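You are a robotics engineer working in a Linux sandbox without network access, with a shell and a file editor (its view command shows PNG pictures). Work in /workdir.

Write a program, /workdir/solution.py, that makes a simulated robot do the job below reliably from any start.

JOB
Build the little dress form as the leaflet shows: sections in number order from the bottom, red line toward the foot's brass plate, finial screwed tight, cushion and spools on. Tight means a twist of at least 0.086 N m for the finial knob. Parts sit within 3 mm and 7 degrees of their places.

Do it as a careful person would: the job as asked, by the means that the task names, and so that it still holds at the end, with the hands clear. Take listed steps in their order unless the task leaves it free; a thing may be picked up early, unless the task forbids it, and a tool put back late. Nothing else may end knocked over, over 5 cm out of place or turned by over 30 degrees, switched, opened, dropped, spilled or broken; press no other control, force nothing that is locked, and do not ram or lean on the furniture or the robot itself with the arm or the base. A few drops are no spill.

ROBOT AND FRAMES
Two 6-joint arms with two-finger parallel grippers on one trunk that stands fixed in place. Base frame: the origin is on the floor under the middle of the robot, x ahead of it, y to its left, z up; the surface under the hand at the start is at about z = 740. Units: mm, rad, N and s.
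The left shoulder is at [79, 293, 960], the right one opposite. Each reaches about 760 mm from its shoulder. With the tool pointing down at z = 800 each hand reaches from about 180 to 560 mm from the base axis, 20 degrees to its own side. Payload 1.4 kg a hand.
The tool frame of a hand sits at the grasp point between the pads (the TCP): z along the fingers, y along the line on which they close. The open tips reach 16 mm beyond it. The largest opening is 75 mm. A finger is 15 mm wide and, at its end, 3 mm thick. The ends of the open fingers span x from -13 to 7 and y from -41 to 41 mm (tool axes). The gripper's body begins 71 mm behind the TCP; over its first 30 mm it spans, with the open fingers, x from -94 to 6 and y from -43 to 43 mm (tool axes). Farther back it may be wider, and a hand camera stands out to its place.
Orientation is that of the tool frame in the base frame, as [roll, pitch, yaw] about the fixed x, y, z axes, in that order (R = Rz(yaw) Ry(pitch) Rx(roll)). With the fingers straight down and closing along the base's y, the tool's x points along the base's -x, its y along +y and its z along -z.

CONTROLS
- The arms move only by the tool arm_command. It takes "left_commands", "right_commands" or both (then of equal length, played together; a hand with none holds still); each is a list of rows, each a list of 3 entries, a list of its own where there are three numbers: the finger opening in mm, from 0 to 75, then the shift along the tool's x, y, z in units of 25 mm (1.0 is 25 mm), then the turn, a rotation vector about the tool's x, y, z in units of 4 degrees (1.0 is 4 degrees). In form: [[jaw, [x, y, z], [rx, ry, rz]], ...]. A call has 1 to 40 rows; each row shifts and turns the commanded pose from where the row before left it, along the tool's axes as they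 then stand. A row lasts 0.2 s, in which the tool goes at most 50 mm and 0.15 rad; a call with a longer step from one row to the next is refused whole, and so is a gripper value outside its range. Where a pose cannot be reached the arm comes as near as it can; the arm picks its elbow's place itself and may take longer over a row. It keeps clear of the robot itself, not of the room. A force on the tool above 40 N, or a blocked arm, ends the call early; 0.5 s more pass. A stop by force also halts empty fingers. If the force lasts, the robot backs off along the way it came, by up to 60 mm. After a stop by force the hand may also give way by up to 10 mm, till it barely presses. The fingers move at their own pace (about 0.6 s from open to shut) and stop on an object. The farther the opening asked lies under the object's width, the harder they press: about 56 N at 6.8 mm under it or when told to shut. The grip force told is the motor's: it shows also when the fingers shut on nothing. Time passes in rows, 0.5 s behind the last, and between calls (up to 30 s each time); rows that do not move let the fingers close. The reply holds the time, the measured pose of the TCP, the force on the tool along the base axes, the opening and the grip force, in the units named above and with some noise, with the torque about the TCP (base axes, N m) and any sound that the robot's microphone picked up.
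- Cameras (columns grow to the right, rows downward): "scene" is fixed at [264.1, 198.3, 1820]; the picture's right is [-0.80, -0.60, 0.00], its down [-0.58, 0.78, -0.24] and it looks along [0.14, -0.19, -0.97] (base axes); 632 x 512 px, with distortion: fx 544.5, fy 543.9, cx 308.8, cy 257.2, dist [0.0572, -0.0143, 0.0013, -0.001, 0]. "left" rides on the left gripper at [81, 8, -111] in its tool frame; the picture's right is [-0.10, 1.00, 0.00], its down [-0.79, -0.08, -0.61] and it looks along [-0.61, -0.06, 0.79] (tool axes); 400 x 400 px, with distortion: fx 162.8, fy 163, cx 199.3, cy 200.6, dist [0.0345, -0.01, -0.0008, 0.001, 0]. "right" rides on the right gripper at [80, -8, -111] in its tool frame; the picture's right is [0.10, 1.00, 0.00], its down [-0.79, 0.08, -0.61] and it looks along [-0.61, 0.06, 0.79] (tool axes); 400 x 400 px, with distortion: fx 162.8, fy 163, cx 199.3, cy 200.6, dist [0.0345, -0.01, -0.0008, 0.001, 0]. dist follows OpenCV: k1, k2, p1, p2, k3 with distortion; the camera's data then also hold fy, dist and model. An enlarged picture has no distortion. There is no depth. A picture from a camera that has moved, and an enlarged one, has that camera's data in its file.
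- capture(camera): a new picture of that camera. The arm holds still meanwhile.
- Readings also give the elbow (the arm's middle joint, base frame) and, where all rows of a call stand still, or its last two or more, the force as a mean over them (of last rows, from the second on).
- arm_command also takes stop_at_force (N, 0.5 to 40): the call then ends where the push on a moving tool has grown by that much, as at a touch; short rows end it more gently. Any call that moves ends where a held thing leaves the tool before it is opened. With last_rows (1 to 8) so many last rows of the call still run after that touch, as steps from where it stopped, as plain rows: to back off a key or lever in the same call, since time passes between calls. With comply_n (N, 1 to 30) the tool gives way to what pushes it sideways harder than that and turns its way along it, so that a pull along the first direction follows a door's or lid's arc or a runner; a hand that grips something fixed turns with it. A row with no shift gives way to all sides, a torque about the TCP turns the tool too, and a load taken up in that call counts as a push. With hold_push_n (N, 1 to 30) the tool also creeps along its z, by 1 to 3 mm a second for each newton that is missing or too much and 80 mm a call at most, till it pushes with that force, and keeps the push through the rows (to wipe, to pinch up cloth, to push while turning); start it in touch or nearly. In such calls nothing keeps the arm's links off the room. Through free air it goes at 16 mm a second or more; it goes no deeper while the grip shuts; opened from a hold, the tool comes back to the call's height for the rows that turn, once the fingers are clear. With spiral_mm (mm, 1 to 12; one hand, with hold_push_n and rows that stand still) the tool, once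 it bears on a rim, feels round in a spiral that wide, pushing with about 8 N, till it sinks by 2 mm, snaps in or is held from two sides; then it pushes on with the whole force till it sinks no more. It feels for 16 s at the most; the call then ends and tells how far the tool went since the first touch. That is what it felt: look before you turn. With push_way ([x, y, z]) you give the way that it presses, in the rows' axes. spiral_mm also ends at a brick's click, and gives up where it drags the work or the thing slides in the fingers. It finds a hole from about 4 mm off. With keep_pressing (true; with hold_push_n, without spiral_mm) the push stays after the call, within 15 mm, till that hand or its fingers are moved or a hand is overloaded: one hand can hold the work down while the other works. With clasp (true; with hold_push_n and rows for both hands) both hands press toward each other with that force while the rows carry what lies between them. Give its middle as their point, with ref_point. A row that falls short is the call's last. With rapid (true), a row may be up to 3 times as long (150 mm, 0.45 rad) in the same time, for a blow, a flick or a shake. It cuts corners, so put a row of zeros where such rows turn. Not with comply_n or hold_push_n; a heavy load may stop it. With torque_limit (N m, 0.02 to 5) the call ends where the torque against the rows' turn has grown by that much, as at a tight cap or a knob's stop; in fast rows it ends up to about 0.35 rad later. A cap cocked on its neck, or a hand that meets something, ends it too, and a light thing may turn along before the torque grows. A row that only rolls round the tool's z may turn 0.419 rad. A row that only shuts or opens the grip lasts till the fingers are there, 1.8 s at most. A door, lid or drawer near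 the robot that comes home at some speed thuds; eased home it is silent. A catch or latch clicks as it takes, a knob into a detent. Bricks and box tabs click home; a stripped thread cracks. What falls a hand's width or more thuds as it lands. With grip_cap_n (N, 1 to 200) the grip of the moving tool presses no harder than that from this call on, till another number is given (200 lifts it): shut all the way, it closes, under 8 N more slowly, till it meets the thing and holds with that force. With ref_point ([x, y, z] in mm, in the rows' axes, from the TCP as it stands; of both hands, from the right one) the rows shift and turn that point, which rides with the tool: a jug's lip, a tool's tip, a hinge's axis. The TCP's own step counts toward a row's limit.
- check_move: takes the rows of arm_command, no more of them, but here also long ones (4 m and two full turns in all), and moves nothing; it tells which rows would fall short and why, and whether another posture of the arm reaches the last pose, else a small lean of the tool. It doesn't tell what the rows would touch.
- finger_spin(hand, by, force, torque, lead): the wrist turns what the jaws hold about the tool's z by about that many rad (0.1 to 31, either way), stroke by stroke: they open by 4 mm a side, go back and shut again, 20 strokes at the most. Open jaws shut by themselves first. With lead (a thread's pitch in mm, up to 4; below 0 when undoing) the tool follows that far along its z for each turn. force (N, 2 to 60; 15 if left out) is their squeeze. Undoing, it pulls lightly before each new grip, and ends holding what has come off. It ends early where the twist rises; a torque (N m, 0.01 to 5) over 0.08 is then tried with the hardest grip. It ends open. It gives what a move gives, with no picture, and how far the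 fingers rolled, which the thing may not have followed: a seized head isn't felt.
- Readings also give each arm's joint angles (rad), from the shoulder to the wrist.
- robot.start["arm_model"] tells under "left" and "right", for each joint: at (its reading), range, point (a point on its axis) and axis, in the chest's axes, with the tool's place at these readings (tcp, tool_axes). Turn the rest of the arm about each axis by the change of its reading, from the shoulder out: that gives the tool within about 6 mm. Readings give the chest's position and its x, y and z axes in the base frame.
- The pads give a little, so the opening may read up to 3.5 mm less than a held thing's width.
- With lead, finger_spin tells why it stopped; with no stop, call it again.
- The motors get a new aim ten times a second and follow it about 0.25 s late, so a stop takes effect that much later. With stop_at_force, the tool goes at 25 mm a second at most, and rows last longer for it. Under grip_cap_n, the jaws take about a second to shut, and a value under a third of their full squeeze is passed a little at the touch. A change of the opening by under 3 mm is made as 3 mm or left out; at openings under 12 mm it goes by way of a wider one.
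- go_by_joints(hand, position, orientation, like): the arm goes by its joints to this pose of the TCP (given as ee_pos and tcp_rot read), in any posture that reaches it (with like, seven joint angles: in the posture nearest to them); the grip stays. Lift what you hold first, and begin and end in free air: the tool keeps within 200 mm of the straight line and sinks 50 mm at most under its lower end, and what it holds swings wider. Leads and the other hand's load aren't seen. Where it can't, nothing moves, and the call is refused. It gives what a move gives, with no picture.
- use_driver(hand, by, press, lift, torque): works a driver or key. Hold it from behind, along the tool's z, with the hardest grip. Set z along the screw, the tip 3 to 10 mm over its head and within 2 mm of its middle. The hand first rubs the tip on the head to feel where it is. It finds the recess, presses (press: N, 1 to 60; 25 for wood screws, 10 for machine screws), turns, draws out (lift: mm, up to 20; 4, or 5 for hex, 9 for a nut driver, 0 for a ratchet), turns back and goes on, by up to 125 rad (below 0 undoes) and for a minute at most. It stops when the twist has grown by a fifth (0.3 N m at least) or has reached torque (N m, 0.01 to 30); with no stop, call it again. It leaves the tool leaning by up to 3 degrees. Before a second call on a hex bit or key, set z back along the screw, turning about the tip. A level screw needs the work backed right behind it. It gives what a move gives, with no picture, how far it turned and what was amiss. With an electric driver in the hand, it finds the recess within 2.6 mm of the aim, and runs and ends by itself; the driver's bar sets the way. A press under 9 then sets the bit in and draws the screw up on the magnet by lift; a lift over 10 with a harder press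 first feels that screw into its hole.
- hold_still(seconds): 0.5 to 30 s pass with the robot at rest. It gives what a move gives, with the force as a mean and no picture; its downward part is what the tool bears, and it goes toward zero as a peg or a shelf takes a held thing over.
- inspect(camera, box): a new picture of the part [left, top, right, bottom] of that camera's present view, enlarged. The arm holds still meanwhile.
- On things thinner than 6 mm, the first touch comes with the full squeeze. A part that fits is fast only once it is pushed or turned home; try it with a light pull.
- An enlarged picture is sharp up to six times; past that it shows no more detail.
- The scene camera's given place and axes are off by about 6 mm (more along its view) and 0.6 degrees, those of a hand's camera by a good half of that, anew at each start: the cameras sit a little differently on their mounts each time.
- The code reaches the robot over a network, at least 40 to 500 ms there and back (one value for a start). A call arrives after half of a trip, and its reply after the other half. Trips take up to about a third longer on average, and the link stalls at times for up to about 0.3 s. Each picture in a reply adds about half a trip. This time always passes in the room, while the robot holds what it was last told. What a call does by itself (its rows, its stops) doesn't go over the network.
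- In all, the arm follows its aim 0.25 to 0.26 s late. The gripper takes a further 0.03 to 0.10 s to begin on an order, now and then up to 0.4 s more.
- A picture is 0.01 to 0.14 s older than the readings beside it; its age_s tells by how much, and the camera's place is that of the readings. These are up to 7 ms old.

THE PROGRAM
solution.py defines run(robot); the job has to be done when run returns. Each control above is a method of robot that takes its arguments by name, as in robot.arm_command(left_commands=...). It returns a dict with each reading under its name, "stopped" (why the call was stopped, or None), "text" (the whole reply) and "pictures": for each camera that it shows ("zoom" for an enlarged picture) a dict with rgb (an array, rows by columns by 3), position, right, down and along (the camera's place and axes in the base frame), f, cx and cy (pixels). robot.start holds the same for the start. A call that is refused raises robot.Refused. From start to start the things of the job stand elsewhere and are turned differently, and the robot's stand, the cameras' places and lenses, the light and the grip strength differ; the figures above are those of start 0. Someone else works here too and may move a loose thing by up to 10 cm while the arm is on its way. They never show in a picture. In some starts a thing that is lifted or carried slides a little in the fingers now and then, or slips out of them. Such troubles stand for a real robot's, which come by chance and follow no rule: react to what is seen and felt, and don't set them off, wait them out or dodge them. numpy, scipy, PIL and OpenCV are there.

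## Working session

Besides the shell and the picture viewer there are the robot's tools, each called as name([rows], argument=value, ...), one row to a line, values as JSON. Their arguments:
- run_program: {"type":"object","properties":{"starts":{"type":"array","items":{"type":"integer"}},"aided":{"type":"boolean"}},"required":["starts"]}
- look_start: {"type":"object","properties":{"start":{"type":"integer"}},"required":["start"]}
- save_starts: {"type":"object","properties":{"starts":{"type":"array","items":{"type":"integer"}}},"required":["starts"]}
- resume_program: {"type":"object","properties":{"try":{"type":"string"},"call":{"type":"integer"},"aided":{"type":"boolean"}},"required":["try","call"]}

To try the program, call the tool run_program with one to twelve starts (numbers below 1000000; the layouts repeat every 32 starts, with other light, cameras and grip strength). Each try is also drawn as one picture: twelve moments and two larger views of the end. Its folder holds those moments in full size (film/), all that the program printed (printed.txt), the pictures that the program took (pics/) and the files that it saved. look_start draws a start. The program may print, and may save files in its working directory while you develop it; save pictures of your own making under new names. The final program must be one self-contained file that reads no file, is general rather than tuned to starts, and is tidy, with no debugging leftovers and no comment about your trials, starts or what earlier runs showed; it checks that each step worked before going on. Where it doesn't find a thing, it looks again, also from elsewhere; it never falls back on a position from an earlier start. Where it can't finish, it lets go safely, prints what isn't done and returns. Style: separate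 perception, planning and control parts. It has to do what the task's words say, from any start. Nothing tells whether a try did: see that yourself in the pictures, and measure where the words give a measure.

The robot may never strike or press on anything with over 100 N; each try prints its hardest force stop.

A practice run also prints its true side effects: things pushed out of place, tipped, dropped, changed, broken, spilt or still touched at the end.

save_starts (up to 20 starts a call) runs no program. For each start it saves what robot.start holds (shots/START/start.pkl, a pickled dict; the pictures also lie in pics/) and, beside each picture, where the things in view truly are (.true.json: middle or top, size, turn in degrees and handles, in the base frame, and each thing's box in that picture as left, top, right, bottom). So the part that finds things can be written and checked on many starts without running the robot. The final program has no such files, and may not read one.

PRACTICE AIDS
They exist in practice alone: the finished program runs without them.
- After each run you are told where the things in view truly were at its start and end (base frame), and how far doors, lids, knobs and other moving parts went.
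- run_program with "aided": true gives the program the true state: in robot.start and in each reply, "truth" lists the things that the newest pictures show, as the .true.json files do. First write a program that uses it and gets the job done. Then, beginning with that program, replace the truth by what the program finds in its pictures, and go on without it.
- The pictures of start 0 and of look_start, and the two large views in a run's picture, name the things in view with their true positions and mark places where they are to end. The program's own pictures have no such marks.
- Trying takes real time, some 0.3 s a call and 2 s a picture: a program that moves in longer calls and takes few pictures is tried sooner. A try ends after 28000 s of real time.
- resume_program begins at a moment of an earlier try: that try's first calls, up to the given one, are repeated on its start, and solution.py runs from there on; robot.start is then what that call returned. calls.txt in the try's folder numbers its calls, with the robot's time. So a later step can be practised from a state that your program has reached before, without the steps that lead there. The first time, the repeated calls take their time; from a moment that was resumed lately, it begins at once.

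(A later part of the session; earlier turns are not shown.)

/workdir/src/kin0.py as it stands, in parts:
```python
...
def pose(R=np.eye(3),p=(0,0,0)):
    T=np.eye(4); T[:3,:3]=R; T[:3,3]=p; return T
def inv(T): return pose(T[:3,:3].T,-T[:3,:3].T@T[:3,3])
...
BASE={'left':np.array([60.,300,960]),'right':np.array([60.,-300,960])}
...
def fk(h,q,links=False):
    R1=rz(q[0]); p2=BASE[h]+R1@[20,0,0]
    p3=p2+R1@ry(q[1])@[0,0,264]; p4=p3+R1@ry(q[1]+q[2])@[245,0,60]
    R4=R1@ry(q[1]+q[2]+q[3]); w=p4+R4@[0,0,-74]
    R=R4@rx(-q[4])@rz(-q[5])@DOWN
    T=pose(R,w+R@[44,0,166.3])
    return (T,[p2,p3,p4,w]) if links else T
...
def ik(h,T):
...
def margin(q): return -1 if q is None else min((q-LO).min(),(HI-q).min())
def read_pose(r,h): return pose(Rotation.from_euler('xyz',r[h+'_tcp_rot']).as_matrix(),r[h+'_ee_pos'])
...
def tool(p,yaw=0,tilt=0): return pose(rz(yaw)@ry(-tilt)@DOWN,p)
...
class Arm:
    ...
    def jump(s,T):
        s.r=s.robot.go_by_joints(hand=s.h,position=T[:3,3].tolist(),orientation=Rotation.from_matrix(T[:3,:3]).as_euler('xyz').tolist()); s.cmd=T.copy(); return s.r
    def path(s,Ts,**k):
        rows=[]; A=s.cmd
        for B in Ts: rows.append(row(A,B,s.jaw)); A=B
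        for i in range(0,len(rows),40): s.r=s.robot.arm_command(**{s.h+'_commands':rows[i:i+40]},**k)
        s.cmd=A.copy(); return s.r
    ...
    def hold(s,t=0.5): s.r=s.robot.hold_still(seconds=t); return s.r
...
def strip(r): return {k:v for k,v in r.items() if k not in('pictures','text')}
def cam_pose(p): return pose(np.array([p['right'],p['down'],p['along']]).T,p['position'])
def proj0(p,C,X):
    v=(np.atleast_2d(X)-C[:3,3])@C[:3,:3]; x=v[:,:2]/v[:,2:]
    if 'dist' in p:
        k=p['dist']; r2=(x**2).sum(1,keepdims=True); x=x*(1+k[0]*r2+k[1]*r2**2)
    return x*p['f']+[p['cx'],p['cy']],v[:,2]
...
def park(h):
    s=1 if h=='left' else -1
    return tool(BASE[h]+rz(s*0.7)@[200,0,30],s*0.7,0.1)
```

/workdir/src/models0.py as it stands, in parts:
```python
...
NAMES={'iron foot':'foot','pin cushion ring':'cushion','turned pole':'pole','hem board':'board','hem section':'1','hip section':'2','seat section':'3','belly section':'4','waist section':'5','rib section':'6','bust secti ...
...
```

View /workdir/start0/pics/000_scene.png

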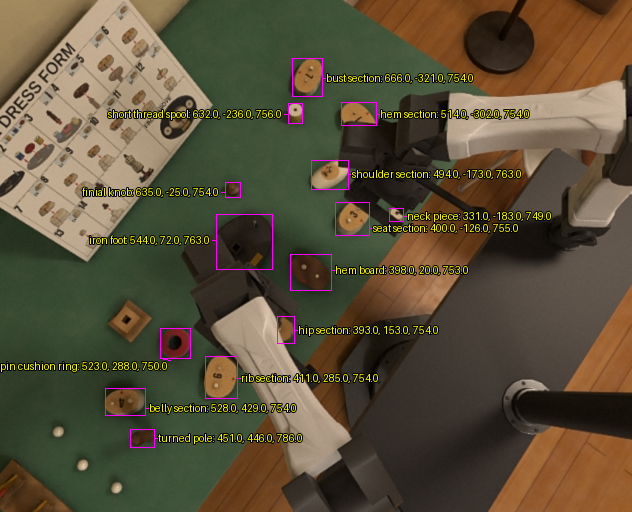

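```bash
cd /workdir; cat solution.py; cat tmp/armfit.py | head -80; cat tmp/armfit2.py; cat shots/0/pics/000_scene.true.json | head -60; ls runs/007_start0 runs/007_start0/pics | head -40
```

```text
import numpy as np, cv2, pickle, time
from scipy.spatial.transform import Rotation
def rx(a): c,s=np.cos(a),np.sin(a); return np.array([[1,0,0],[0,c,-s],[0,s,c]])
def ry(a): c,s=np.cos(a),np.sin(a); return np.array([[c,0,s],[0,1,0],[-s,0,c]])
def rz(a): c,s=np.cos(a),np.sin(a); return np.array([[c,-s,0],[s,c,0],[0,0,1]])
def pose(R=np.eye(3),p=(0,0,0)):
    T=np.eye(4); T[:3,:3]=R; T[:3,3]=p; return T
def inv(T): return pose(T[:3,:3].T,-T[:3,:3].T@T[:3,3])
def rvec(R): return Rotation.from_matrix(R).as_rotvec()
def rmat(v): return cv2.Rodrigues(np.asarray(v,float))[0]
DOWN=np.diag([-1.,1,-1])
BASE={'left':np.array([60.,300,960]),'right':np.array([60.,-300,960])}
H=np.pi/2
LO=np.array([-2.5,-1.536,0.035-H,-1.536-H,-1.536,-2.059]); HI=np.array([2.5,2.059,3.054-H,1.536-H,1.536,2.059])
def fk(h,q,links=False):
    R1=rz(q[0]); p2=BASE[h]+R1@[20,0,0]
    p3=p2+R1@ry(q[1])@[0,0,264]; p4=p3+R1@ry(q[1]+q[2])@[245,0,60]
    R4=R1@ry(q[1]+q[2]+q[3]); w=p4+R4@[0,0,-74]
    R=R4@rx(-q[4])@rz(-q[5])@DOWN
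    T=pose(R,w+R@[44,0,166.3])
    return (T,[p2,p3,p4,w]) if links else T
FA=np.hypot(245,60); FO=np.arctan2(60,245)
def ik(h,T):
    R=T[:3,:3]; w=T[:3,3]-R@[44,0,166.3]-BASE[h]
    q1=np.arctan2(w[1],w[0]); M=rz(-q1)@R@DOWN
    b=np.arcsin(np.clip(M[1,2],-1,1)); a=np.arctan2(M[0,2],M[2,2]); c=np.arctan2(-M[1,0],M[1,1])
    r=np.hypot(w[0],w[1])-20+74*np.sin(a); z=w[2]+74*np.cos(a); d=np.hypot(r,z)
    k=(d*d-264**2-FA**2)/(2*264*FA)
    if abs(k)>1: return None
    e=np.arccos(k); q2=np.arctan2(r,z)-np.arctan2(FA*np.sin(e),264+FA*np.cos(e)); q3=e+FO-H
    return np.array([q1,q2,q3,a-q2-q3,b,c])
def margin(q): return -1 if q is None else min((q-LO).min(),(HI-q).min())
def read_pose(r,h): return pose(Rotation.from_euler('xyz',r[h+'_tcp_rot']).as_matrix(),r[h+'_ee_pos'])
def read_joints(r,h):
    j=np.array(r[h+'_joint angles'])[[0,1,3,4,5,6]]-[0,0,H,H,H,0]
    return j*([-1,1,1,1,-1,-1] if h=='left' else 1)
def tool(p,yaw=0,tilt=0): return pose(rz(yaw)@ry(-tilt)@DOWN,p)
def row(A,B,jaw):
    D=inv(A)@B
    return [float(jaw),(D[:3,3]/25).tolist(),(rvec(D[:3,:3])/np.radians(4)).tolist()]
class Arm:
    def __init__(s,robot,h): s.robot=robot; s.h=h; s.jaw=75; s.cmd=None; s.r=robot.start
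    def jump(s,T):
        s.r=s.robot.go_by_joints(hand=s.h,position=T[:3,3].tolist(),orientation=Rotation.from_matrix(T[:3,:3]).as_euler('xyz').tolist()); s.cmd=T.copy(); return s.r
    def path(s,Ts,**k):
        rows=[]; A=s.cmd
        for B in Ts: rows.append(row(A,B,s.jaw)); A=B
        for i in range(0,len(rows),40): s.r=s.robot.arm_command(**{s.h+'_commands':rows[i:i+40]},**k)
        s.cmd=A.copy(); return s.r
    def line(s,T,step=25,turn=0.1,**k):
        A=s.cmd; v=rvec(A[:3,:3].T@T[:3,:3]); d=T[:3,3]-A[:3,3]
        n=int(np.ceil(max(np.linalg.norm(d)/step,np.linalg.norm(v)/turn,1)))
        return s.path([pose(A[:3,:3]@rmat(v*i/n),A[:3,3]+d*i/n) for i in range(1,n+1)],**k)
    def hold(s,t=0.5): s.r=s.robot.hold_still(seconds=t); return s.r
    @property
    def T(s): return read_pose(s.r,s.h)
    @property
    def q(s): return ik(s.h,s.T)
def strip(r): return {k:v for k,v in r.items() if k not in('pictures','text')}
def cam_pose(p): return pose(np.array([p['right'],p['down'],p['along']]).T,p['position'])
def proj0(p,C,X):
    v=(np.atleast_2d(X)-C[:3,3])@C[:3,:3]; x=v[:,:2]/v[:,2:]
    if 'dist' in p:
        k=p['dist']; r2=(x**2).sum(1,keepdims=True); x=x*(1+k[0]*r2+k[1]*r2**2)
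    return x*p['f']+[p['cx'],p['cy']],v[:,2]
def start_no():
    import os
    return int(os.getcwd().split('start')[-1].split('_')[0])
def park(h):
    s=1 if h=='left' else -1
    return tool(BASE[h]+rz(s*0.7)@[200,0,30],s*0.7,0.1)
def friction(robot,log):
    h='right'; a=Arm(robot,h)
    T0=tool([430,-100,930],np.radians(40),np.radians(25)); q0=ik(h,T0)
    def rec(tag): log.append((tag,ik(h,a.cmd),a.q,read_joints(a.r,h),a.r[h+'_force'],a.r['time']))
    a.jump(T0); rec('jump'); a.hold(1); rec('hold')
    for j in range(6):
        q=q0.copy()
        for d in [0.004]*8+[-0.004]*16+[0.004]*8:
            q[j]+=d; a.path([fk(h,q)]); rec('j%d'%j)
    rng=np.random.default_rng(0)
    for k in range(10):
        q=q0+rng.normal(0,0.04,6); a.line(fk(h,q)); rec('move')
        sg=1; Ts=[]
        for amp in np.linspace(0.025,0.002,10): Ts+= [fk(h,q+sg*amp*np.array([.6,.7,-.8,1,1,1]))]*(1+k%2); sg=-sg
        a.path(Ts+[fk(h,q)]); rec('dither')
def collect(robot,log):
    A={h:Arm(robot,h) for h in BASE}; S=robot.start; truth=S['truth']
    log.append(('truth',truth))
    for h in A: A[h].jump(park(h))
    sc=robot.capture(camera='scene')['pictures']['scene']; log.append(('scene',None,sc))
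    for t in truth:
        uv,z=proj0(sc,cam_pose(sc),np.array(t['centre'])); uv=uv[0]
        w=max(53,(t['size'][0]/2+30)*sc['f']/z[0]); hh=w*0.81
        if not(5<uv[0]<627 and 5<uv[1]<507): continue
        u=np.clip(uv[0],w,632-w); v=np.clip(uv[1],hh,512-hh)
        log.append(('szoom',t['name'],robot.inspect(camera='scene',box=[int(u-w),int(v-hh),int(u+w),int(v+hh)])['pictures']['zoom']))
    rng=np.random.default_rng(start_no())
    for h in A:
        a=A[h]; p0=S['pictures'][h]; M=inv(read_pose(S,h))@cam_pose(p0)
        for t in truth:
            c=np.array(t['centre'],float)
            if (c[1]>0)!=(h=='left') and abs(c[1])>100: continue
            n=0
            for tr in range(300):
                az=np.arctan2(*(c-BASE[h])[1::-1])+rng.uniform(-1.6,1.6); tilt=rng.uniform(-0.5,0.6)
                T=tool([0,0,0],az,tilt); C=T@M; d=rng.uniform(200,300)
                dirn=C[:3,:3]@np.array([rng.uniform(-.3,.3),rng.uniform(-.6,-.3),1]); dirn/=np.linalg.norm(dirn)
                T[:3,3]=c-dirn*d-C[:3,3]; C=T@M
                if T[2,3]<875 or C[2,3]<890 or T[0,3]>600 or T[0,3]<200 or margin(ik(h,T))<0.1: continue
                if (T[1,3]<-120 if h=='left' else T[1,3]>120): continue
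                try: a.line(pose(a.cmd[:3,:3],[*a.cmd[:2,3],max(a.cmd[2,3],930)]),step=45); a.jump(pose(T[:3,:3],[*T[:2,3],max(T[2,3],930)])); a.line(T)
                except robot.Refused: continue
                a.hold(0.5); C=a.T@M
                uv,z=proj0(p0,C,c); uv=uv[0]; w=max(34,(t['size'][0]/2+35)*163/z[0])
                u,v=np.clip(uv,w,400-w)
                full=robot.capture(camera=h)['pictures'][h]
                z=robot.inspect(camera=h,box=[int(u-w),int(v-w),int(u+w),int(v+w)])['pictures']['zoom']
                log.append(('hand',h,t['name'],strip(a.r),a.cmd.copy(),full,z)); n+=1
                if n>=3: break
        a.line(pose(a.cmd[:3,:3],[*a.cmd[:2,3],max(a.cmd[2,3],930)]),step=45); a.jump(park(h))
def run(robot):
    log=[]
    try:
        (friction if start_no() in(3,5) else collect)(robot,log)
    finally: pickle.dump(log,open('log.pkl','wb'))
import sys; sys.path.insert(0,'/workdir/src')
from models0 import *
from scipy.optimize import least_squares
np.set_printoptions(precision=1,suppress=True,linewidth=190)
data=pickle.load(open('tmp/views2.pkl','rb'))
def grav(h,q):
    # unit gravity torques from point masses
    out=np.zeros(6)
    def pts(q):
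        T,(p2,p3,p4,w)=fk(h,q,True); return np.array([(p2+p3)[2]/2*1.4,p3[2]*0.0,(p3+p4)[2]/2*1.0,p4[2]*0.4,w[2]*0.4,(w+T[:3,2]*55)[2]*0.9]).sum()
    for j in range(6): d=np.zeros(6); d[j]=1e-4; out[j]=-(pts(q+d)-pts(q-d))/2e-4
    return out*9.81/1000
for st,(t,parts,cams) in data.items():
  for h in('left','right'):
    cs=[c for c in cams if c[0]==h and c[4]>.5]
    Q=np.array([ik(h,read_pose(c[1][0],h)) for c in cs]); Qc=np.array([ik(h,c[1][1]) for c in cs]); G=np.array([grav(h,q) for q in Q]); Sg=np.clip((Qc-Q)/0.004,-1,1)
    Ms=np.array([inv(read_pose(c[1][0],h))@cam_pose(c[3][0]) for c in cs]); M=pose(Rotation.from_matrix(Ms[:,:3,:3]).mean().as_matrix(),Ms[:,:3,3].mean(0))
    print('==',st,h,len(cs),'mount sd',Ms[:,:3,3].std(0))
    def res(x,use):
        r=[]
        for q,g,s,c in zip(Q,G,Sg,cs):
            C=pose(rmat(x[27:30]/1e3),x[24:27])@fk(h,q+(x[:6]+x[12:18]*g+x[18:24]*s)/1e3)@M@pose(rmat(x[9:12]/1e3),x[6:9])
            r.append(np.r_[C[:3,3]-c[2][:3,3],rvec(C[:3,:3]@c[2][:3,:3].T)*1e3/3])
        return np.r_[np.ravel(r),x/use]
    for name,use in [('off',[50]*6+[3]*3+[6]*3+[1e-3]*18),('+flex',[50]*6+[3]*3+[6]*3+[10]*6+[1e-3]*12),('+play',[50]*6+[3]*3+[6]*3+[10]*12+[1e-3]*6)]:
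        s=least_squares(res,np.zeros(30),args=(np.array(use),),loss='soft_l1'); r=s.fun[:-30].reshape(-1,6)*[1,1,1,3,3,3]
        if name!='off' or 1: print(name,'rms',np.sqrt((r**2).mean(0)),*(['off',s.x[:6],'mnt',s.x[6:12],'flex',s.x[12:18],'play',s.x[18:24]] if name=='+play' else []))
exec(open('tmp/armfit.py').read().split('for st,(t')[0])
def chain(h,q,e):
    # e: 7x3 small rotations inserted before each joint + at the end
    E=[rmat(v) for v in e]
    R=E[0]@rz(q[0]); p=BASE[h]+R@[20,0,0]
    R=R@E[1]@ry(q[1]); p=p+R@[0,0,264]
    R=R@E[2]@ry(q[2]); p=p+R@[245,0,60]
    R=R@E[3]@ry(q[3]); p=p+R@[0,0,-74]
    R=R@E[4]@rx(-q[4]); R=R@E[5]@rz(-q[5])@DOWN
    return pose(R,p+R@[44,0,166.3])
for st,(t,parts,cams) in data.items():
  for h in('left','right'):
    cs=[c for c in cams if c[0]==h and c[4]>.5]
    Ms=np.array([inv(read_pose(c[1][0],h))@cam_pose(c[3][1]) for c in cs]); M=pose(Rotation.from_matrix(Ms[:,:3,:3]).mean().as_matrix(),Ms[:,:3,3].mean(0))
    d=np.array([cam_pose(c[3][0])[:3,3]-cam_pose(c[3][1])[:3,3] for c in cs])
    Q=np.array([ik(h,cam_pose(c[3][1])@inv(M)) for c in cs]); Qc=np.array([ik(h,c[1][1]) for c in cs]); G=np.array([grav(h,q) for q in Q]); Sg=np.clip((Qc-Q)/0.004,-1,1)
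    print('==',st,h,len(cs),'full-zoom sd',d.std(0)*10,'/10')
    def res(x,use):
        r=[]
        for q,g,s,c in zip(Q,G,Sg,cs):
            C=pose(np.eye(3),x[24:27])@chain(h,q+(x[:6]+x[12:18]*g+x[18:24]*s+x[45:51]*np.sin(q)+x[51:57]*np.cos(q))/1e3,x[27:45].reshape(6,3)/1e3)@M@pose(rmat(x[9:12]/1e3),x[6:9])
            r.append(np.r_[C[:3,3]-c[2][:3,3],rvec(C[:3,:3]@c[2][:3,:3].T)*1e3/3])
        return np.r_[np.ravel(r),x/use]
    b=[50]*6+[3]*3+[6]*3+[10]*12; z=1e-3
    for name,use in [('base',b+[5]*3+[20,20,z]+[z]*27),('harm',b+[z]*21+[30]*12),('twist',b+[5]*3+[20,20,z]+[20,z,20]*3+[z,20,20]+[20,20,z]+[z]*12)]:
        s=least_squares(res,np.zeros(57),args=(np.array(use),),loss='soft_l1',max_nfev=12); r=s.fun[:-57].reshape(-1,6)*[1,1,1,3,3,3]
        print(name,'mad',np.median(abs(r),0)*1.48,s.x[24:29] if name=='base' else s.x[45:] if name=='harm' else s.x[24:45][abs(s.x[24:45])>1e-2])
{"time_s": 0.0, "things": [{"name": "iron foot", "centre": [544.0, 72.0, 763.0], "size": [174.0, 116.0, 46.0], "yaw": -90.0, "tilt": 0, "foot_top_z": [740.0, 786.0], "box": [216, 214, 272, 269]}, {"name": "pin cushion ring", "centre": [523.0, 288.0, 750.0], "size": [58.0, 58.0, 20.0], "yaw": -89.0, "tilt": 0, "foot_top_z": [740.0, 760.0], "box": [160, 328, 190, 358]}, {"name": "turned pole", "centre": [451.0, 446.0, 786.0], "size": [24.0, 24.0, 93.0], "yaw": 109.0, "tilt": 0, "foot_top_z": [740.0, 833.0], "box": [130, 429, 154, 447]}, {"name": "hem board", "centre": [398.0, 20.0, 753.0], "size": [86.0, 56.0, 26.0], "yaw": -178.0, "tilt": 0, "foot_top_z": [740.0, 766.0], "box": [290, 254, 331, 290]}, {"name": "hem section", "centre": [514.0, -302.0, 754.0], "size": [87.0, 58.0, 29.0], "yaw": -16.0, "tilt": 0, "foot_top_z": [740.0, 769.0], "box": [341, 102, 376, 125]}, {"name": "hip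 section", "centre": [393.0, 153.0, 754.0], "size": [87.0, 58.0, 29.0], "yaw": -154.0, "tilt": 0, "foot_top_z": [740.0, 769.0], "box": [277, 316, 294, 343]}, {"name": "seat section", "centre": [400.0, -126.0, 755.0], "size": [82.0, 55.0, 29.0], "yaw": -91.0, "tilt": 0, "foot_top_z": [740.0, 769.0], "box": [335, 202, 369, 235]}, {"name": "belly section", "centre": [528.0, 429.0, 754.0], "size": [70.0, 48.0, 29.0], "yaw": 45.0, "tilt": 0, "foot_top_z": [740.0, 769.0], "box": [105, 388, 145, 415]}, {"name": "waist section", "centre": [370.0, -339.0, 754.0], "size": [68.0, 47.0, 29.0], "yaw": 126.0, "tilt": 0, "foot_top_z": [740.0, 769.0]}, {"name": "rib section", "centre": [411.0, 285.0, 754.0], "size": [76.0, 58.0, 29.0], "yaw": -62.0, "tilt": 0, "foot_top_z": [740.0, 769.0], "box": [205, 356, 237, 398]}, {"name": "bust section", "centre": [666.0, -321.0, 754.0], "size": [82.0, 58.0, 29.0], "yaw": 105.0, "tilt": 0, "foot_top_z": [740.0, 769.0], "box": [292, 58, 322, 96]}, {"name": "shoulder section", "centre": [494.0, -173.0, 763.0], "size": [87.0, 50.0, 47.0], "yaw": 70.0, "tilt": 0, "foot_top_z": [740.0, 787.0], "box": [311, 160, 348, 189]}, {"name": "neck piece", "centre": [331.0, -183.0, 749.0], "size": [31.0, 31.0, 18.0], "yaw": -70.0, "tilt": 0, "foot_top_z": [740.0, 758.0], "box": [389, 208, 403, 221]}, {"name": "short thread spool", "centre": [404.0, -207.0, 756.0], "size": [29.0, 29.0, 32.0], "yaw": -54.0, "tilt": 0, "foot_top_z": [740.0, 772.0]}, {"name": "short thread spool", "centre": [632.0, -236.0, 756.0], "size": [29.0, 29.0, 32.0], "yaw": -86.0, "tilt": 0, "foot_top_z": [740.0, 772.0], "box": [288, 103, 302, 123]}, {"name": "finial knob", "centre": [635.0, -25.0, 754.0], "size": [28.0, 28.0, 28.0], "yaw": -107.0, "tilt": 0, "foot_top_z": [740.0, 768.0], "box":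 [225, 182, 240, 197]}]}runs/007_start0:
calls.txt
film
film.png
log.pkl
pics
printed.txt
solution.py

runs/007_start0/pics:
000_left.json
000_left.png
000_right.json
000_right.png
000_scene.json
000_scene.png
003_scene.json
003_scene.png
004_zoom.json
004_zoom.png
005_zoom.json
005_zoom.png
006_zoom.json
006_zoom.png
007_zoom.json
007_zoom.png
008_zoom.json
008_zoom.png
009_zoom.json
009_zoom.png
010_zoom.json
010_zoom.png
011_zoom.json
011_zoom.png
012_zoom.json
012_zoom.png
013_zoom.json
013_zoom.png
014_zoom.json
014_zoom.png
```

```bash
cd /workdir; cat > tmp/layouts.py <<'E'
import sys; sys.path.insert(0,'src')
import json,glob,numpy as np
from models0 import *
for s in range(16):
    seen={}
    for f in sorted(glob.glob(f'shots/{s}/pics/*.true.json')):
        t=json.load(open(f)); t=t if isinstance(t,list) else t.get('things',t)
        for x in t:
            seen[(x['name'],round(x['centre'][0]),round(x['centre'][1]))]=x
    o=[]
    for (n,x,y),v in seen.items():
        k=NAMES.get(n) or ('sp' if 'spool' in n else None)
        if k is None: continue
        r=np.hypot(x-60,abs(y)-300)
        o.append((r,k,x,y,v['yaw']))
    o.sort(reverse=True)
    print(s,len(o),' '.join(f'{k}({x},{y})r{r:.0f}' for r,k,x,y,_ in o[:6]))
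E
python3 tmp/layouts.py
```

```text
0 16 finial(635,-25)r637 7(666,-321)r606 sp(632,-236)r576 foot(544,72)r535 4(528,429)r485 cushion(523,288)r463
1 16 sp(718,-345)r660 cushion(666,395)r613 8(551,8)r571 foot(609,-149)r569 4(589,114)r561 neck(580,242)r523
2 16 sp(737,-183)r687 pole(693,352)r635 4(623,90)r601 7(622,-190)r573 cushion(592,213)r539 6(556,418)r510
3 16 pole(739,58)r721 5(750,-506)r720 4(710,131)r672 cushion(590,-11)r604 neck(591,-153)r551 finial(603,-307)r543
4 16 cushion(607,116)r577 neck(631,-250)r573 sp(569,-437)r527 foot(496,-53)r501 8(497,105)r479 7(451,-262)r393
5 16 finial(659,-434)r614 sp(621,-98)r596 cushion(573,22)r583 neck(597,-167)r553 foot(500,-123)r474 8(463,58)r470
6 16 sp(677,-73)r657 sp(609,34)r610 finial(647,-196)r596 8(622,129)r587 1(560,-379)r506 foot(484,47)r494
7 16 sp(760,-429)r712 8(696,-51)r683 4(641,49)r633 neck(668,-304)r608 foot(658,-201)r606 3(515,-68)r511
8 16 6(648,193)r598 finial(645,-382)r591 neck(545,-16)r562 1(574,-488)r547 foot(517,-151)r481 8(449,31)r473
9 16 cushion(625,310)r565 sp(592,-114)r564 foot(527,38)r535 5(516,-76)r508 finial(405,-6)r453 8(477,187)r432
10 16 8(676,163)r631 cushion(567,41)r569 7(581,-505)r560 pole(598,-167)r554 1(604,-296)r544 4(594,282)r534
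11 16 pole(681,29)r678 1(668,-385)r614 sp(665,-202)r613 finial(585,31)r590 cushion(595,123)r564 foot(556,-71)r546
12 16 finial(655,1)r666 cushion(637,79)r618 4(674,314)r614 sp(626,-268)r567 neck(615,-396)r563 5(601,-185)r553
13 16 7(710,30)r704 sp(635,20)r640 8(667,135)r629 1(647,-125)r613 cushion(654,275)r595 4(612,503)r588
14 16 cushion(709,20)r707 pole(701,-64)r683 1(651,-505)r626 7(664,-263)r605 neck(636,-412)r587 foot(565,-91)r547
15 16 finial(601,-580)r609 neck(662,-234)r606 8(613,-147)r574 sp(611,-376)r556 foot(531,-8)r554 pole(496,-118)r472
```

```bash
cd /workdir; cp solution.py tmp/collect1.py; cat src/kin0.py > solution.py; cat >> solution.py <<'E'
def go(robot,log):
    A={h:Arm(robot,h) for h in BASE}; L,R=A['left'],A['right']
    log.append(('truth',robot.start['truth']))
    for h in A: A[h].jump(park(h))
    def shot(h,tag,box=None):
        p=robot.capture(camera=h)['pictures'][h] if box is None else robot.inspect(camera=h,box=box)['pictures']['zoom']
        log.append((tag,h,strip(r0[0]),p))
    r0=[None]
    for jaw in(75,50,28,12,0):
        for a in A.values(): a.jaw=jaw; a.path([a.cmd]*5)
        r0[0]=L.hold(0.5)
        for h in A:
            shot(h,'own%d'%jaw); shot(h,'ownz%d'%jaw,[110,110,290,290])
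    M=inv(read_pose(robot.start,'left'))@cam_pose(robot.start['pictures']['left'])
    # left camera looks at right hand
    best=None
    L.jaw=75; L.path([L.cmd]*4)
    TL=tool([330,130,960],-1.3,0.75); L.jump(TL)
    for jaw in(75,10):
      for yaw,tilt in((0,0),(1.57,0),(0.8,0.4),(2.3,0.0),(-0.8,0)):
        T=tool([380,-70,930],yaw,tilt)
        if margin(ik('right',T))<0.02: print('skip',yaw); continue
        try: R.jump(T)
        except robot.Refused as e: print(e); continue
        R.jaw=jaw; R.path([R.cmd]*4); r0[0]=R.hold(0.5)
        shot('left','side%d'%jaw)
        uv,z=proj0(robot.start['pictures']['left'],read_pose(r0[0],'left')@M,(R.T@[0,0,-70,1])[:3]); u,v=np.clip(uv[0],85,315)
        shot('left','sidez%d'%jaw,[int(u-85),int(v-85),int(u+85),int(v+85)])
        uv,z=proj0(robot.start['pictures']['left'],read_pose(r0[0],'left')@M,(R.T@[0,0,-10,1])[:3]); u,v=np.clip(uv[0],85,315)
        shot('left','sidezz%d'%jaw,[int(u-42),int(v-42),int(u+42),int(v+42)])
def run(robot):
    log=[]
    try: go(robot,log)
    finally: pickle.dump(log,open('log.pkl','wb'))
E
```

```text
(no output)
```

run_program(starts=[0], aided=true)

```text
start 0: the program ran to its end; ended at 88 s after 99 calls; force stops 0; side effects: none; picture: runs/008_start0/film.png
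truly, at the start (base frame, mm): iron foot middle [544.0, 72.0, 763.0], turned -90.0 degrees; pin cushion ring middle [523.0, 288.0, 750.0], turned -89.0 degrees; turned pole middle [451.0, 446.0, 786.0], turned 109.0 degrees; hem board middle [398.0, 20.0, 753.0], turned -178.0 degrees; hem section middle [514.0, -302.0, 754.0], turned -16.0 degrees; hip section middle [393.0, 153.0, 754.0], turned -154.0 degrees; seat section middle [400.0, -126.0, 755.0], turned -91.0 degrees; belly section middle [528.0, 429.0, 754.0], turned 45.0 degrees; waist section middle [370.0, -339.0, 754.0], turned 126.0 degrees; rib section middle [411.0, 285.0, 754.0], turned -62.0 degrees; bust section middle [666.0, -321.0, 754.0], turned 105.0 degrees; shoulder section middle [494.0, -173.0, 763.0], turned 70.0 degrees; neck piece middle [331.0, -183.0, 749.0], turned -70.0 degrees; short thread spool middle [404.0, -207.0, 756.0], turned -54.0 degrees; short thread spool middle [632.0, -236.0, 756.0], turned -86.0 degrees; finial knob middle [635.0, -25.0, 754.0], turned -107.0 degrees
truly, at the end (base frame, mm): iron foot middle [544.0, 72.0, 763.0], turned -90.0 degrees; pin cushion ring middle [523.0, 288.0, 750.0], turned -89.0 degrees; turned pole middle [451.0, 446.0, 786.0], turned 109.0 degrees; hem board middle [398.0, 20.0, 753.0], turned -178.0 degrees; hem section middle [514.0, -302.0, 754.0], turned -16.0 degrees; hip section middle [393.0, 153.0, 754.0], turned -154.0 degrees; seat section middle [400.0, -126.0, 755.0], turned -91.0 degrees; belly section middle [528.0, 429.0, 754.0], turned 45.0 degrees; waist section middle [370.0, -339.0, 754.0], turned 126.0 degrees; rib section middle [411.0, 285.0, 754.0], turned -62.0 degrees; bust section middle [666.0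, -321.0, 754.0], turned 105.0 degrees; shoulder section middle [494.0, -173.0, 763.0], turned 70.0 degrees; neck piece middle [331.0, -183.0, 749.0], turned -70.0 degrees; short thread spool middle [404.0, -207.0, 756.0], turned -54.0 degrees; short thread spool middle [632.0, -236.0, 756.0], turned -86.0 degrees; finial knob middle [635.0, -25.0, 754.0], turned -107.0 degrees
```

```bash
cd /workdir; cat > tmp/sh.py <<'E'
import sys; sys.path.insert(0,'/workdir/src')
import pickle,cv2,numpy as np
def sheet(ims,cols,out,w=400):
    ims=[cv2.resize(i,(w,int(w*i.shape[0]/i.shape[1])),interpolation=cv2.INTER_AREA if i.shape[1]>w else cv2.INTER_CUBIC) for i in ims]
    h=max(i.shape[0] for i in ims); ims=[np.pad(i,((0,h-i.shape[0]),(0,0),(0,0))) for i in ims]
    while len(ims)%cols: ims.append(ims[0]*0)
    cv2.imwrite(out,np.vstack([np.hstack(ims[i:i+cols]) for i in range(0,len(ims),cols)]))
def bright(rgb,g=0.7): return (255*(rgb[:,:,::-1]/255.)**g).astype(np.uint8)
E
python3 - <<'E'
import sys; sys.path.insert(0,'tmp')
from sh import *
log=pickle.load(open('runs/008_start0/log.pkl','rb'))[1:]
print([(l[0],l[2]['left_finger_gap']) for l in log if l[0].startswith('own') and l[1]=='left'])
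sheet([bright(l[3]['rgb']) for l in log if l[0] in('own75','own50','own0','ownz28','ownz0','ownz50') and l[1]=='left'],3,'tmp/a.png')
sheet([bright(l[3]['rgb']) for l in log if l[0] in('sidez75','sidezz75')],4,'tmp/b.png')
E
```

```text
[('own75', 75.0), ('ownz75', 75.0), ('own50', 50.0), ('ownz50', 50.0), ('own28', 28.1), ('ownz28', 28.1), ('own12', 12.0), ('ownz12', 12.0), ('own0', 0.0), ('ownz0', 0.0)]
```

View /workdir/tmp/a.png

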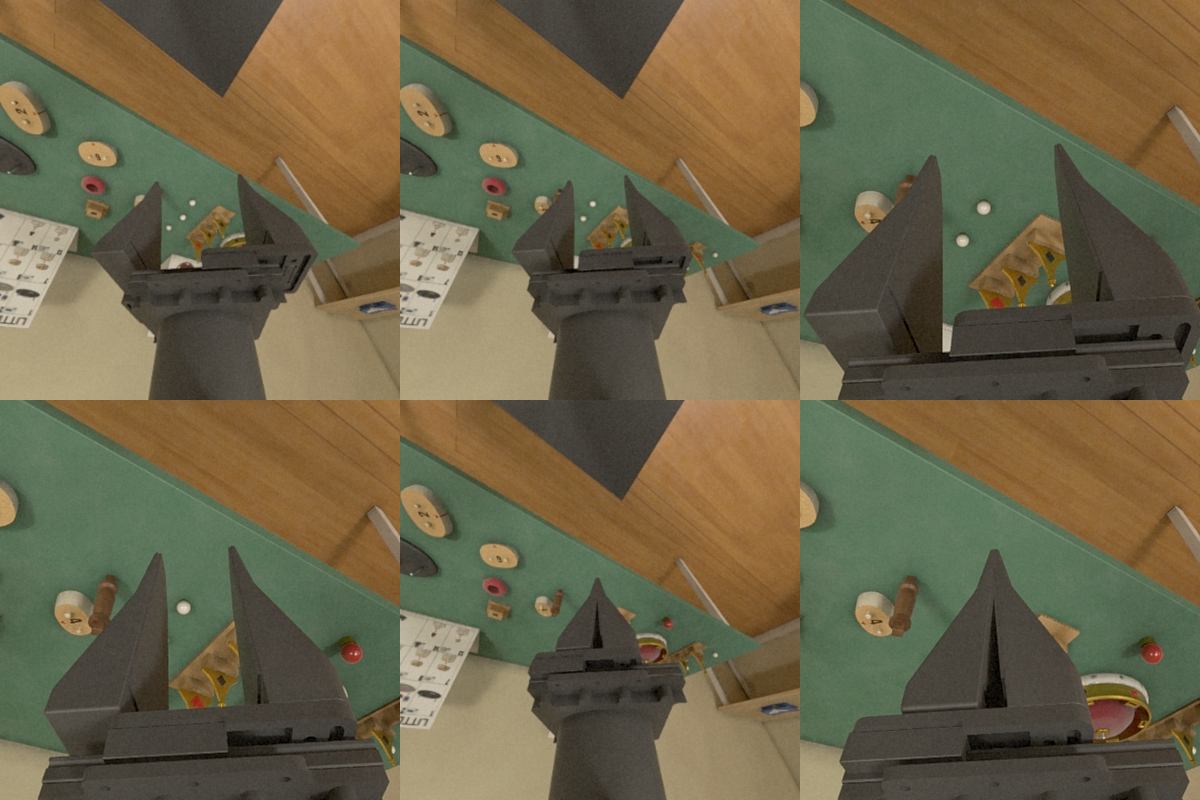

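View /workdir/tmp/b.png

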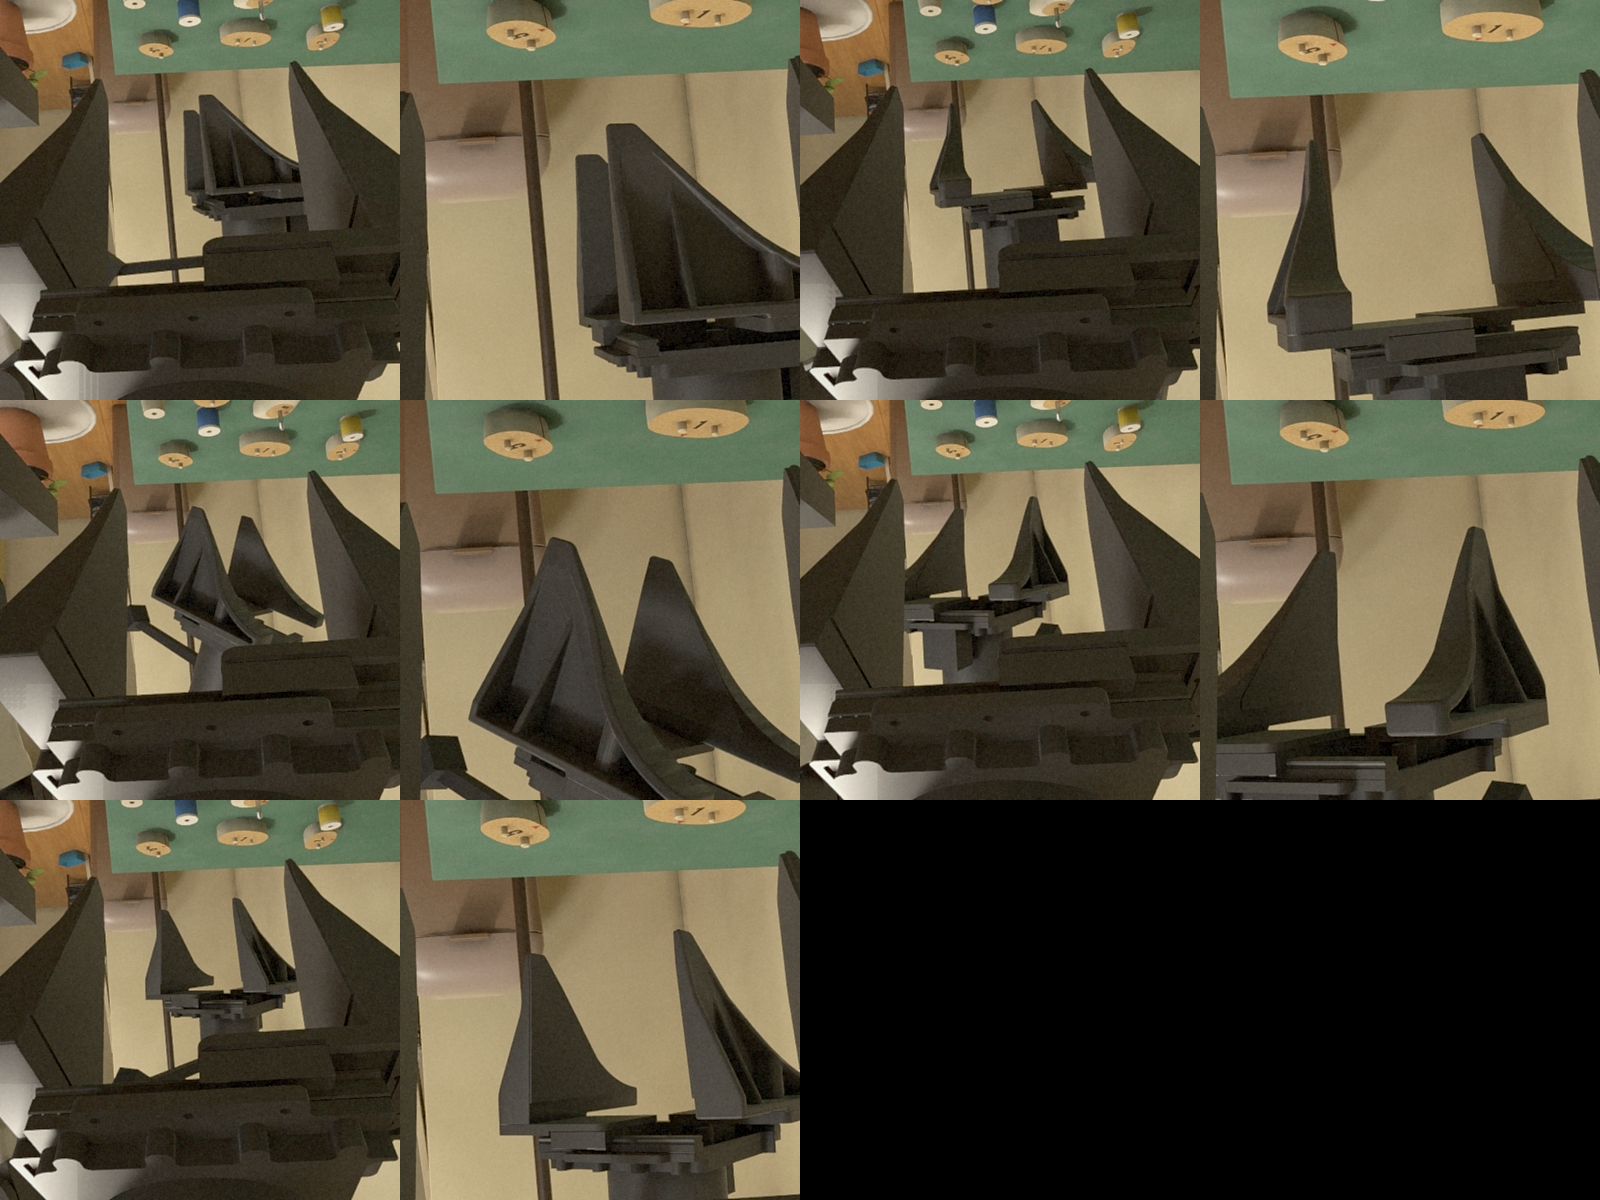

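```bash
cd /workdir; cat src/kin0.py > solution.py; cat >> solution.py <<'E'
np.set_printoptions(precision=1,suppress=True,linewidth=170)
def go(robot,log):
    A={h:Arm(robot,h) for h in BASE}
    for h in A: A[h].jump(park(h))
    out=open('out.txt','w')
    h='right'; a=A[h]
    for z in(880,1000):
        T=tool([335,0,z],np.pi/2,0.38); q=ik(h,T); qu=ik(h,pose(T[:3,:3],T[:3,3]+[0,0,20]))
        print('z',z,'q',q*1000,'up',(qu-q)*1000,file=out)
        a.jump(fk(h,qu))
        for name,n,d in(('fast',3,0.025),('slow',8,0.025),('big',5,0.04)):
            dq=np.sign(qu-q)*np.maximum(abs(qu-q),d); dq[[0,4,5]]=d
            off=np.zeros(6)
            for it in range(5):
                up=q+off+dq*1.0+np.sign(dq)*np.array([12,30,12,20,20,20])/1000
                a.path([fk(h,up)]*3+[fk(h,up+(q+off-up)*i/n) for i in range(1,n+1)]+[fk(h,q+off)])
                e=a.q-q; p1=a.T[:3,3]-T[:3,3]; a.hold(0.5); e2=a.q-q
                print(name,it,'e',e*1000,'p',p1,'creep',a.T[:3,3]-T[:3,3]-p1,'F',np.array(a.r[h+'_force']),file=out)
                off-=e2
        q0=q+off+e2
        for k in range(1,11):
            qk=ik(h,pose(T[:3,:3],T[:3,3]-[0,0,k])); a.path([fk(h,q0+qk-q)]*2)
            print('step',k,(a.q-qk)*1000,a.T[:3,3]-T[:3,3],np.array(a.r[h+'_force']),file=out)
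    out.close()
def run(robot):
    log=[]
    try: go(robot,log)
    finally: pickle.dump(log,open('log.pkl','wb'))
E
```

```text
(no output)
```

run_program(starts=[0,4])

```text
start 0: the program ran to its end; ended at 141 s after 84 calls; force stops 0; side effects: none; picture: runs/009_start0/film.png
truly, at the start (base frame, mm): iron foot middle [544.0, 72.0, 763.0], turned -90.0 degrees; pin cushion ring middle [523.0, 288.0, 750.0], turned -89.0 degrees; turned pole middle [451.0, 446.0, 786.0], turned 109.0 degrees; hem board middle [398.0, 20.0, 753.0], turned -178.0 degrees; hem section middle [514.0, -302.0, 754.0], turned -16.0 degrees; hip section middle [393.0, 153.0, 754.0], turned -154.0 degrees; seat section middle [400.0, -126.0, 755.0], turned -91.0 degrees; belly section middle [528.0, 429.0, 754.0], turned 45.0 degrees; waist section middle [370.0, -339.0, 754.0], turned 126.0 degrees; rib section middle [411.0, 285.0, 754.0], turned -62.0 degrees; bust section middle [666.0, -321.0, 754.0], turned 105.0 degrees; shoulder section middle [494.0, -173.0, 763.0], turned 70.0 degrees; neck piece middle [331.0, -183.0, 749.0], turned -70.0 degrees; short thread spool middle [404.0, -207.0, 756.0], turned -54.0 degrees; short thread spool middle [632.0, -236.0, 756.0], turned -86.0 degrees; finial knob middle [635.0, -25.0, 754.0], turned -107.0 degrees
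truly, at the end (base frame, mm): iron foot middle [544.0, 72.0, 763.0], turned -90.0 degrees; pin cushion ring middle [523.0, 288.0, 750.0], turned -89.0 degrees; turned pole middle [451.0, 446.0, 786.0], turned 109.0 degrees; hem board middle [398.0, 20.0, 753.0], turned -178.0 degrees; hem section middle [514.0, -302.0, 754.0], turned -16.0 degrees; hip section middle [393.0, 153.0, 754.0], turned -154.0 degrees; seat section middle [400.0, -126.0, 755.0], turned -91.0 degrees; belly section middle [528.0, 429.0, 754.0], turned 45.0 degrees; waist section middle [370.0, -339.0, 754.0], turned 126.0 degrees; rib section middle [411.0, 285.0, 754.0], turned -62.0 degrees; bust section middle [666.0, -321.0, 754.0], turned 105.0 degrees; shoulder section middle [494.0, -173.0, 763.0], turned 70.0 degrees; neck piece middle [331.0, -183.0, 749.0], turned -70.0 degrees; short thread spool middle [404.0, -207.0, 756.0], turned -54.0 degrees; short thread spool middle [632.0, -236.0, 756.0], turned -86.0 degrees; finial knob middle [635.0, -25.0, 754.0], turned -107.0 degrees

start 4: the program ran to its end; ended at 130 s after 84 calls; force stops 0; side effects: none; picture: runs/009_start4/film.png
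truly, at the start (base frame, mm): iron foot middle [496.0, -53.0, 763.0], turned -90.0 degrees; pin cushion ring middle [607.0, 116.0, 750.0], turned 28.0 degrees; turned pole middle [281.0, 185.0, 786.0], turned 132.0 degrees; hem board middle [360.0, -90.0, 753.0], turned 150.0 degrees; hem section middle [318.0, -449.0, 754.0], turned -45.0 degrees; hip section middle [272.0, 112.0, 754.0], turned -10.0 degrees; seat section middle [341.0, -322.0, 755.0], turned 10.0 degrees; belly section middle [426.0, 251.0, 754.0], turned -43.0 degrees; waist section middle [263.0, -53.0, 754.0], turned -100.0 degrees; rib section middle [311.0, 263.0, 754.0], turned -80.0 degrees; bust section middle [451.0, -262.0, 754.0], turned -125.0 degrees; shoulder section middle [497.0, 105.0, 763.0], turned -40.0 degrees; neck piece middle [631.0, -250.0, 749.0], turned 51.0 degrees; short thread spool middle [438.0, -373.0, 756.0], turned -44.0 degrees; short thread spool middle [569.0, -437.0, 756.0], turned 176.0 degrees; finial knob middle [330.0, -237.0, 754.0], turned -110.0 degrees
truly, at the end (base frame, mm): iron foot middle [496.0, -53.0, 763.0], turned -90.0 degrees; pin cushion ring middle [607.0, 116.0, 750.0], turned 28.0 degrees; turned pole middle [281.0, 185.0, 786.0], turned 132.0 degrees; hem board middle [360.0, -90.0, 753.0], turned 150.0 degrees; hem section middle [318.0, -449.0, 754.0], turned -45.0 degrees; hip section middle [272.0, 112.0, 754.0], turned -10.0 degrees; seat section middle [341.0, -322.0, 755.0], turned 10.0 degrees; belly section middle [426.0, 251.0, 754.0], turned -43.0 degrees; waist section middle [263.0, -53.0, 754.0], turned -100.0 degrees; rib section middle [311.0, 263.0, 754.0], turned -80.0 degrees; bust section middle [451.0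, -262.0, 754.0], turned -125.0 degrees; shoulder section middle [497.0, 105.0, 763.0], turned -40.0 degrees; neck piece middle [631.0, -250.0, 749.0], turned 51.0 degrees; short thread spool middle [438.0, -373.0, 756.0], turned -44.0 degrees; short thread spool middle [569.0, -437.0, 756.0], turned 176.0 degrees; finial knob middle [330.0, -237.0, 754.0], turned -110.0 degrees
```

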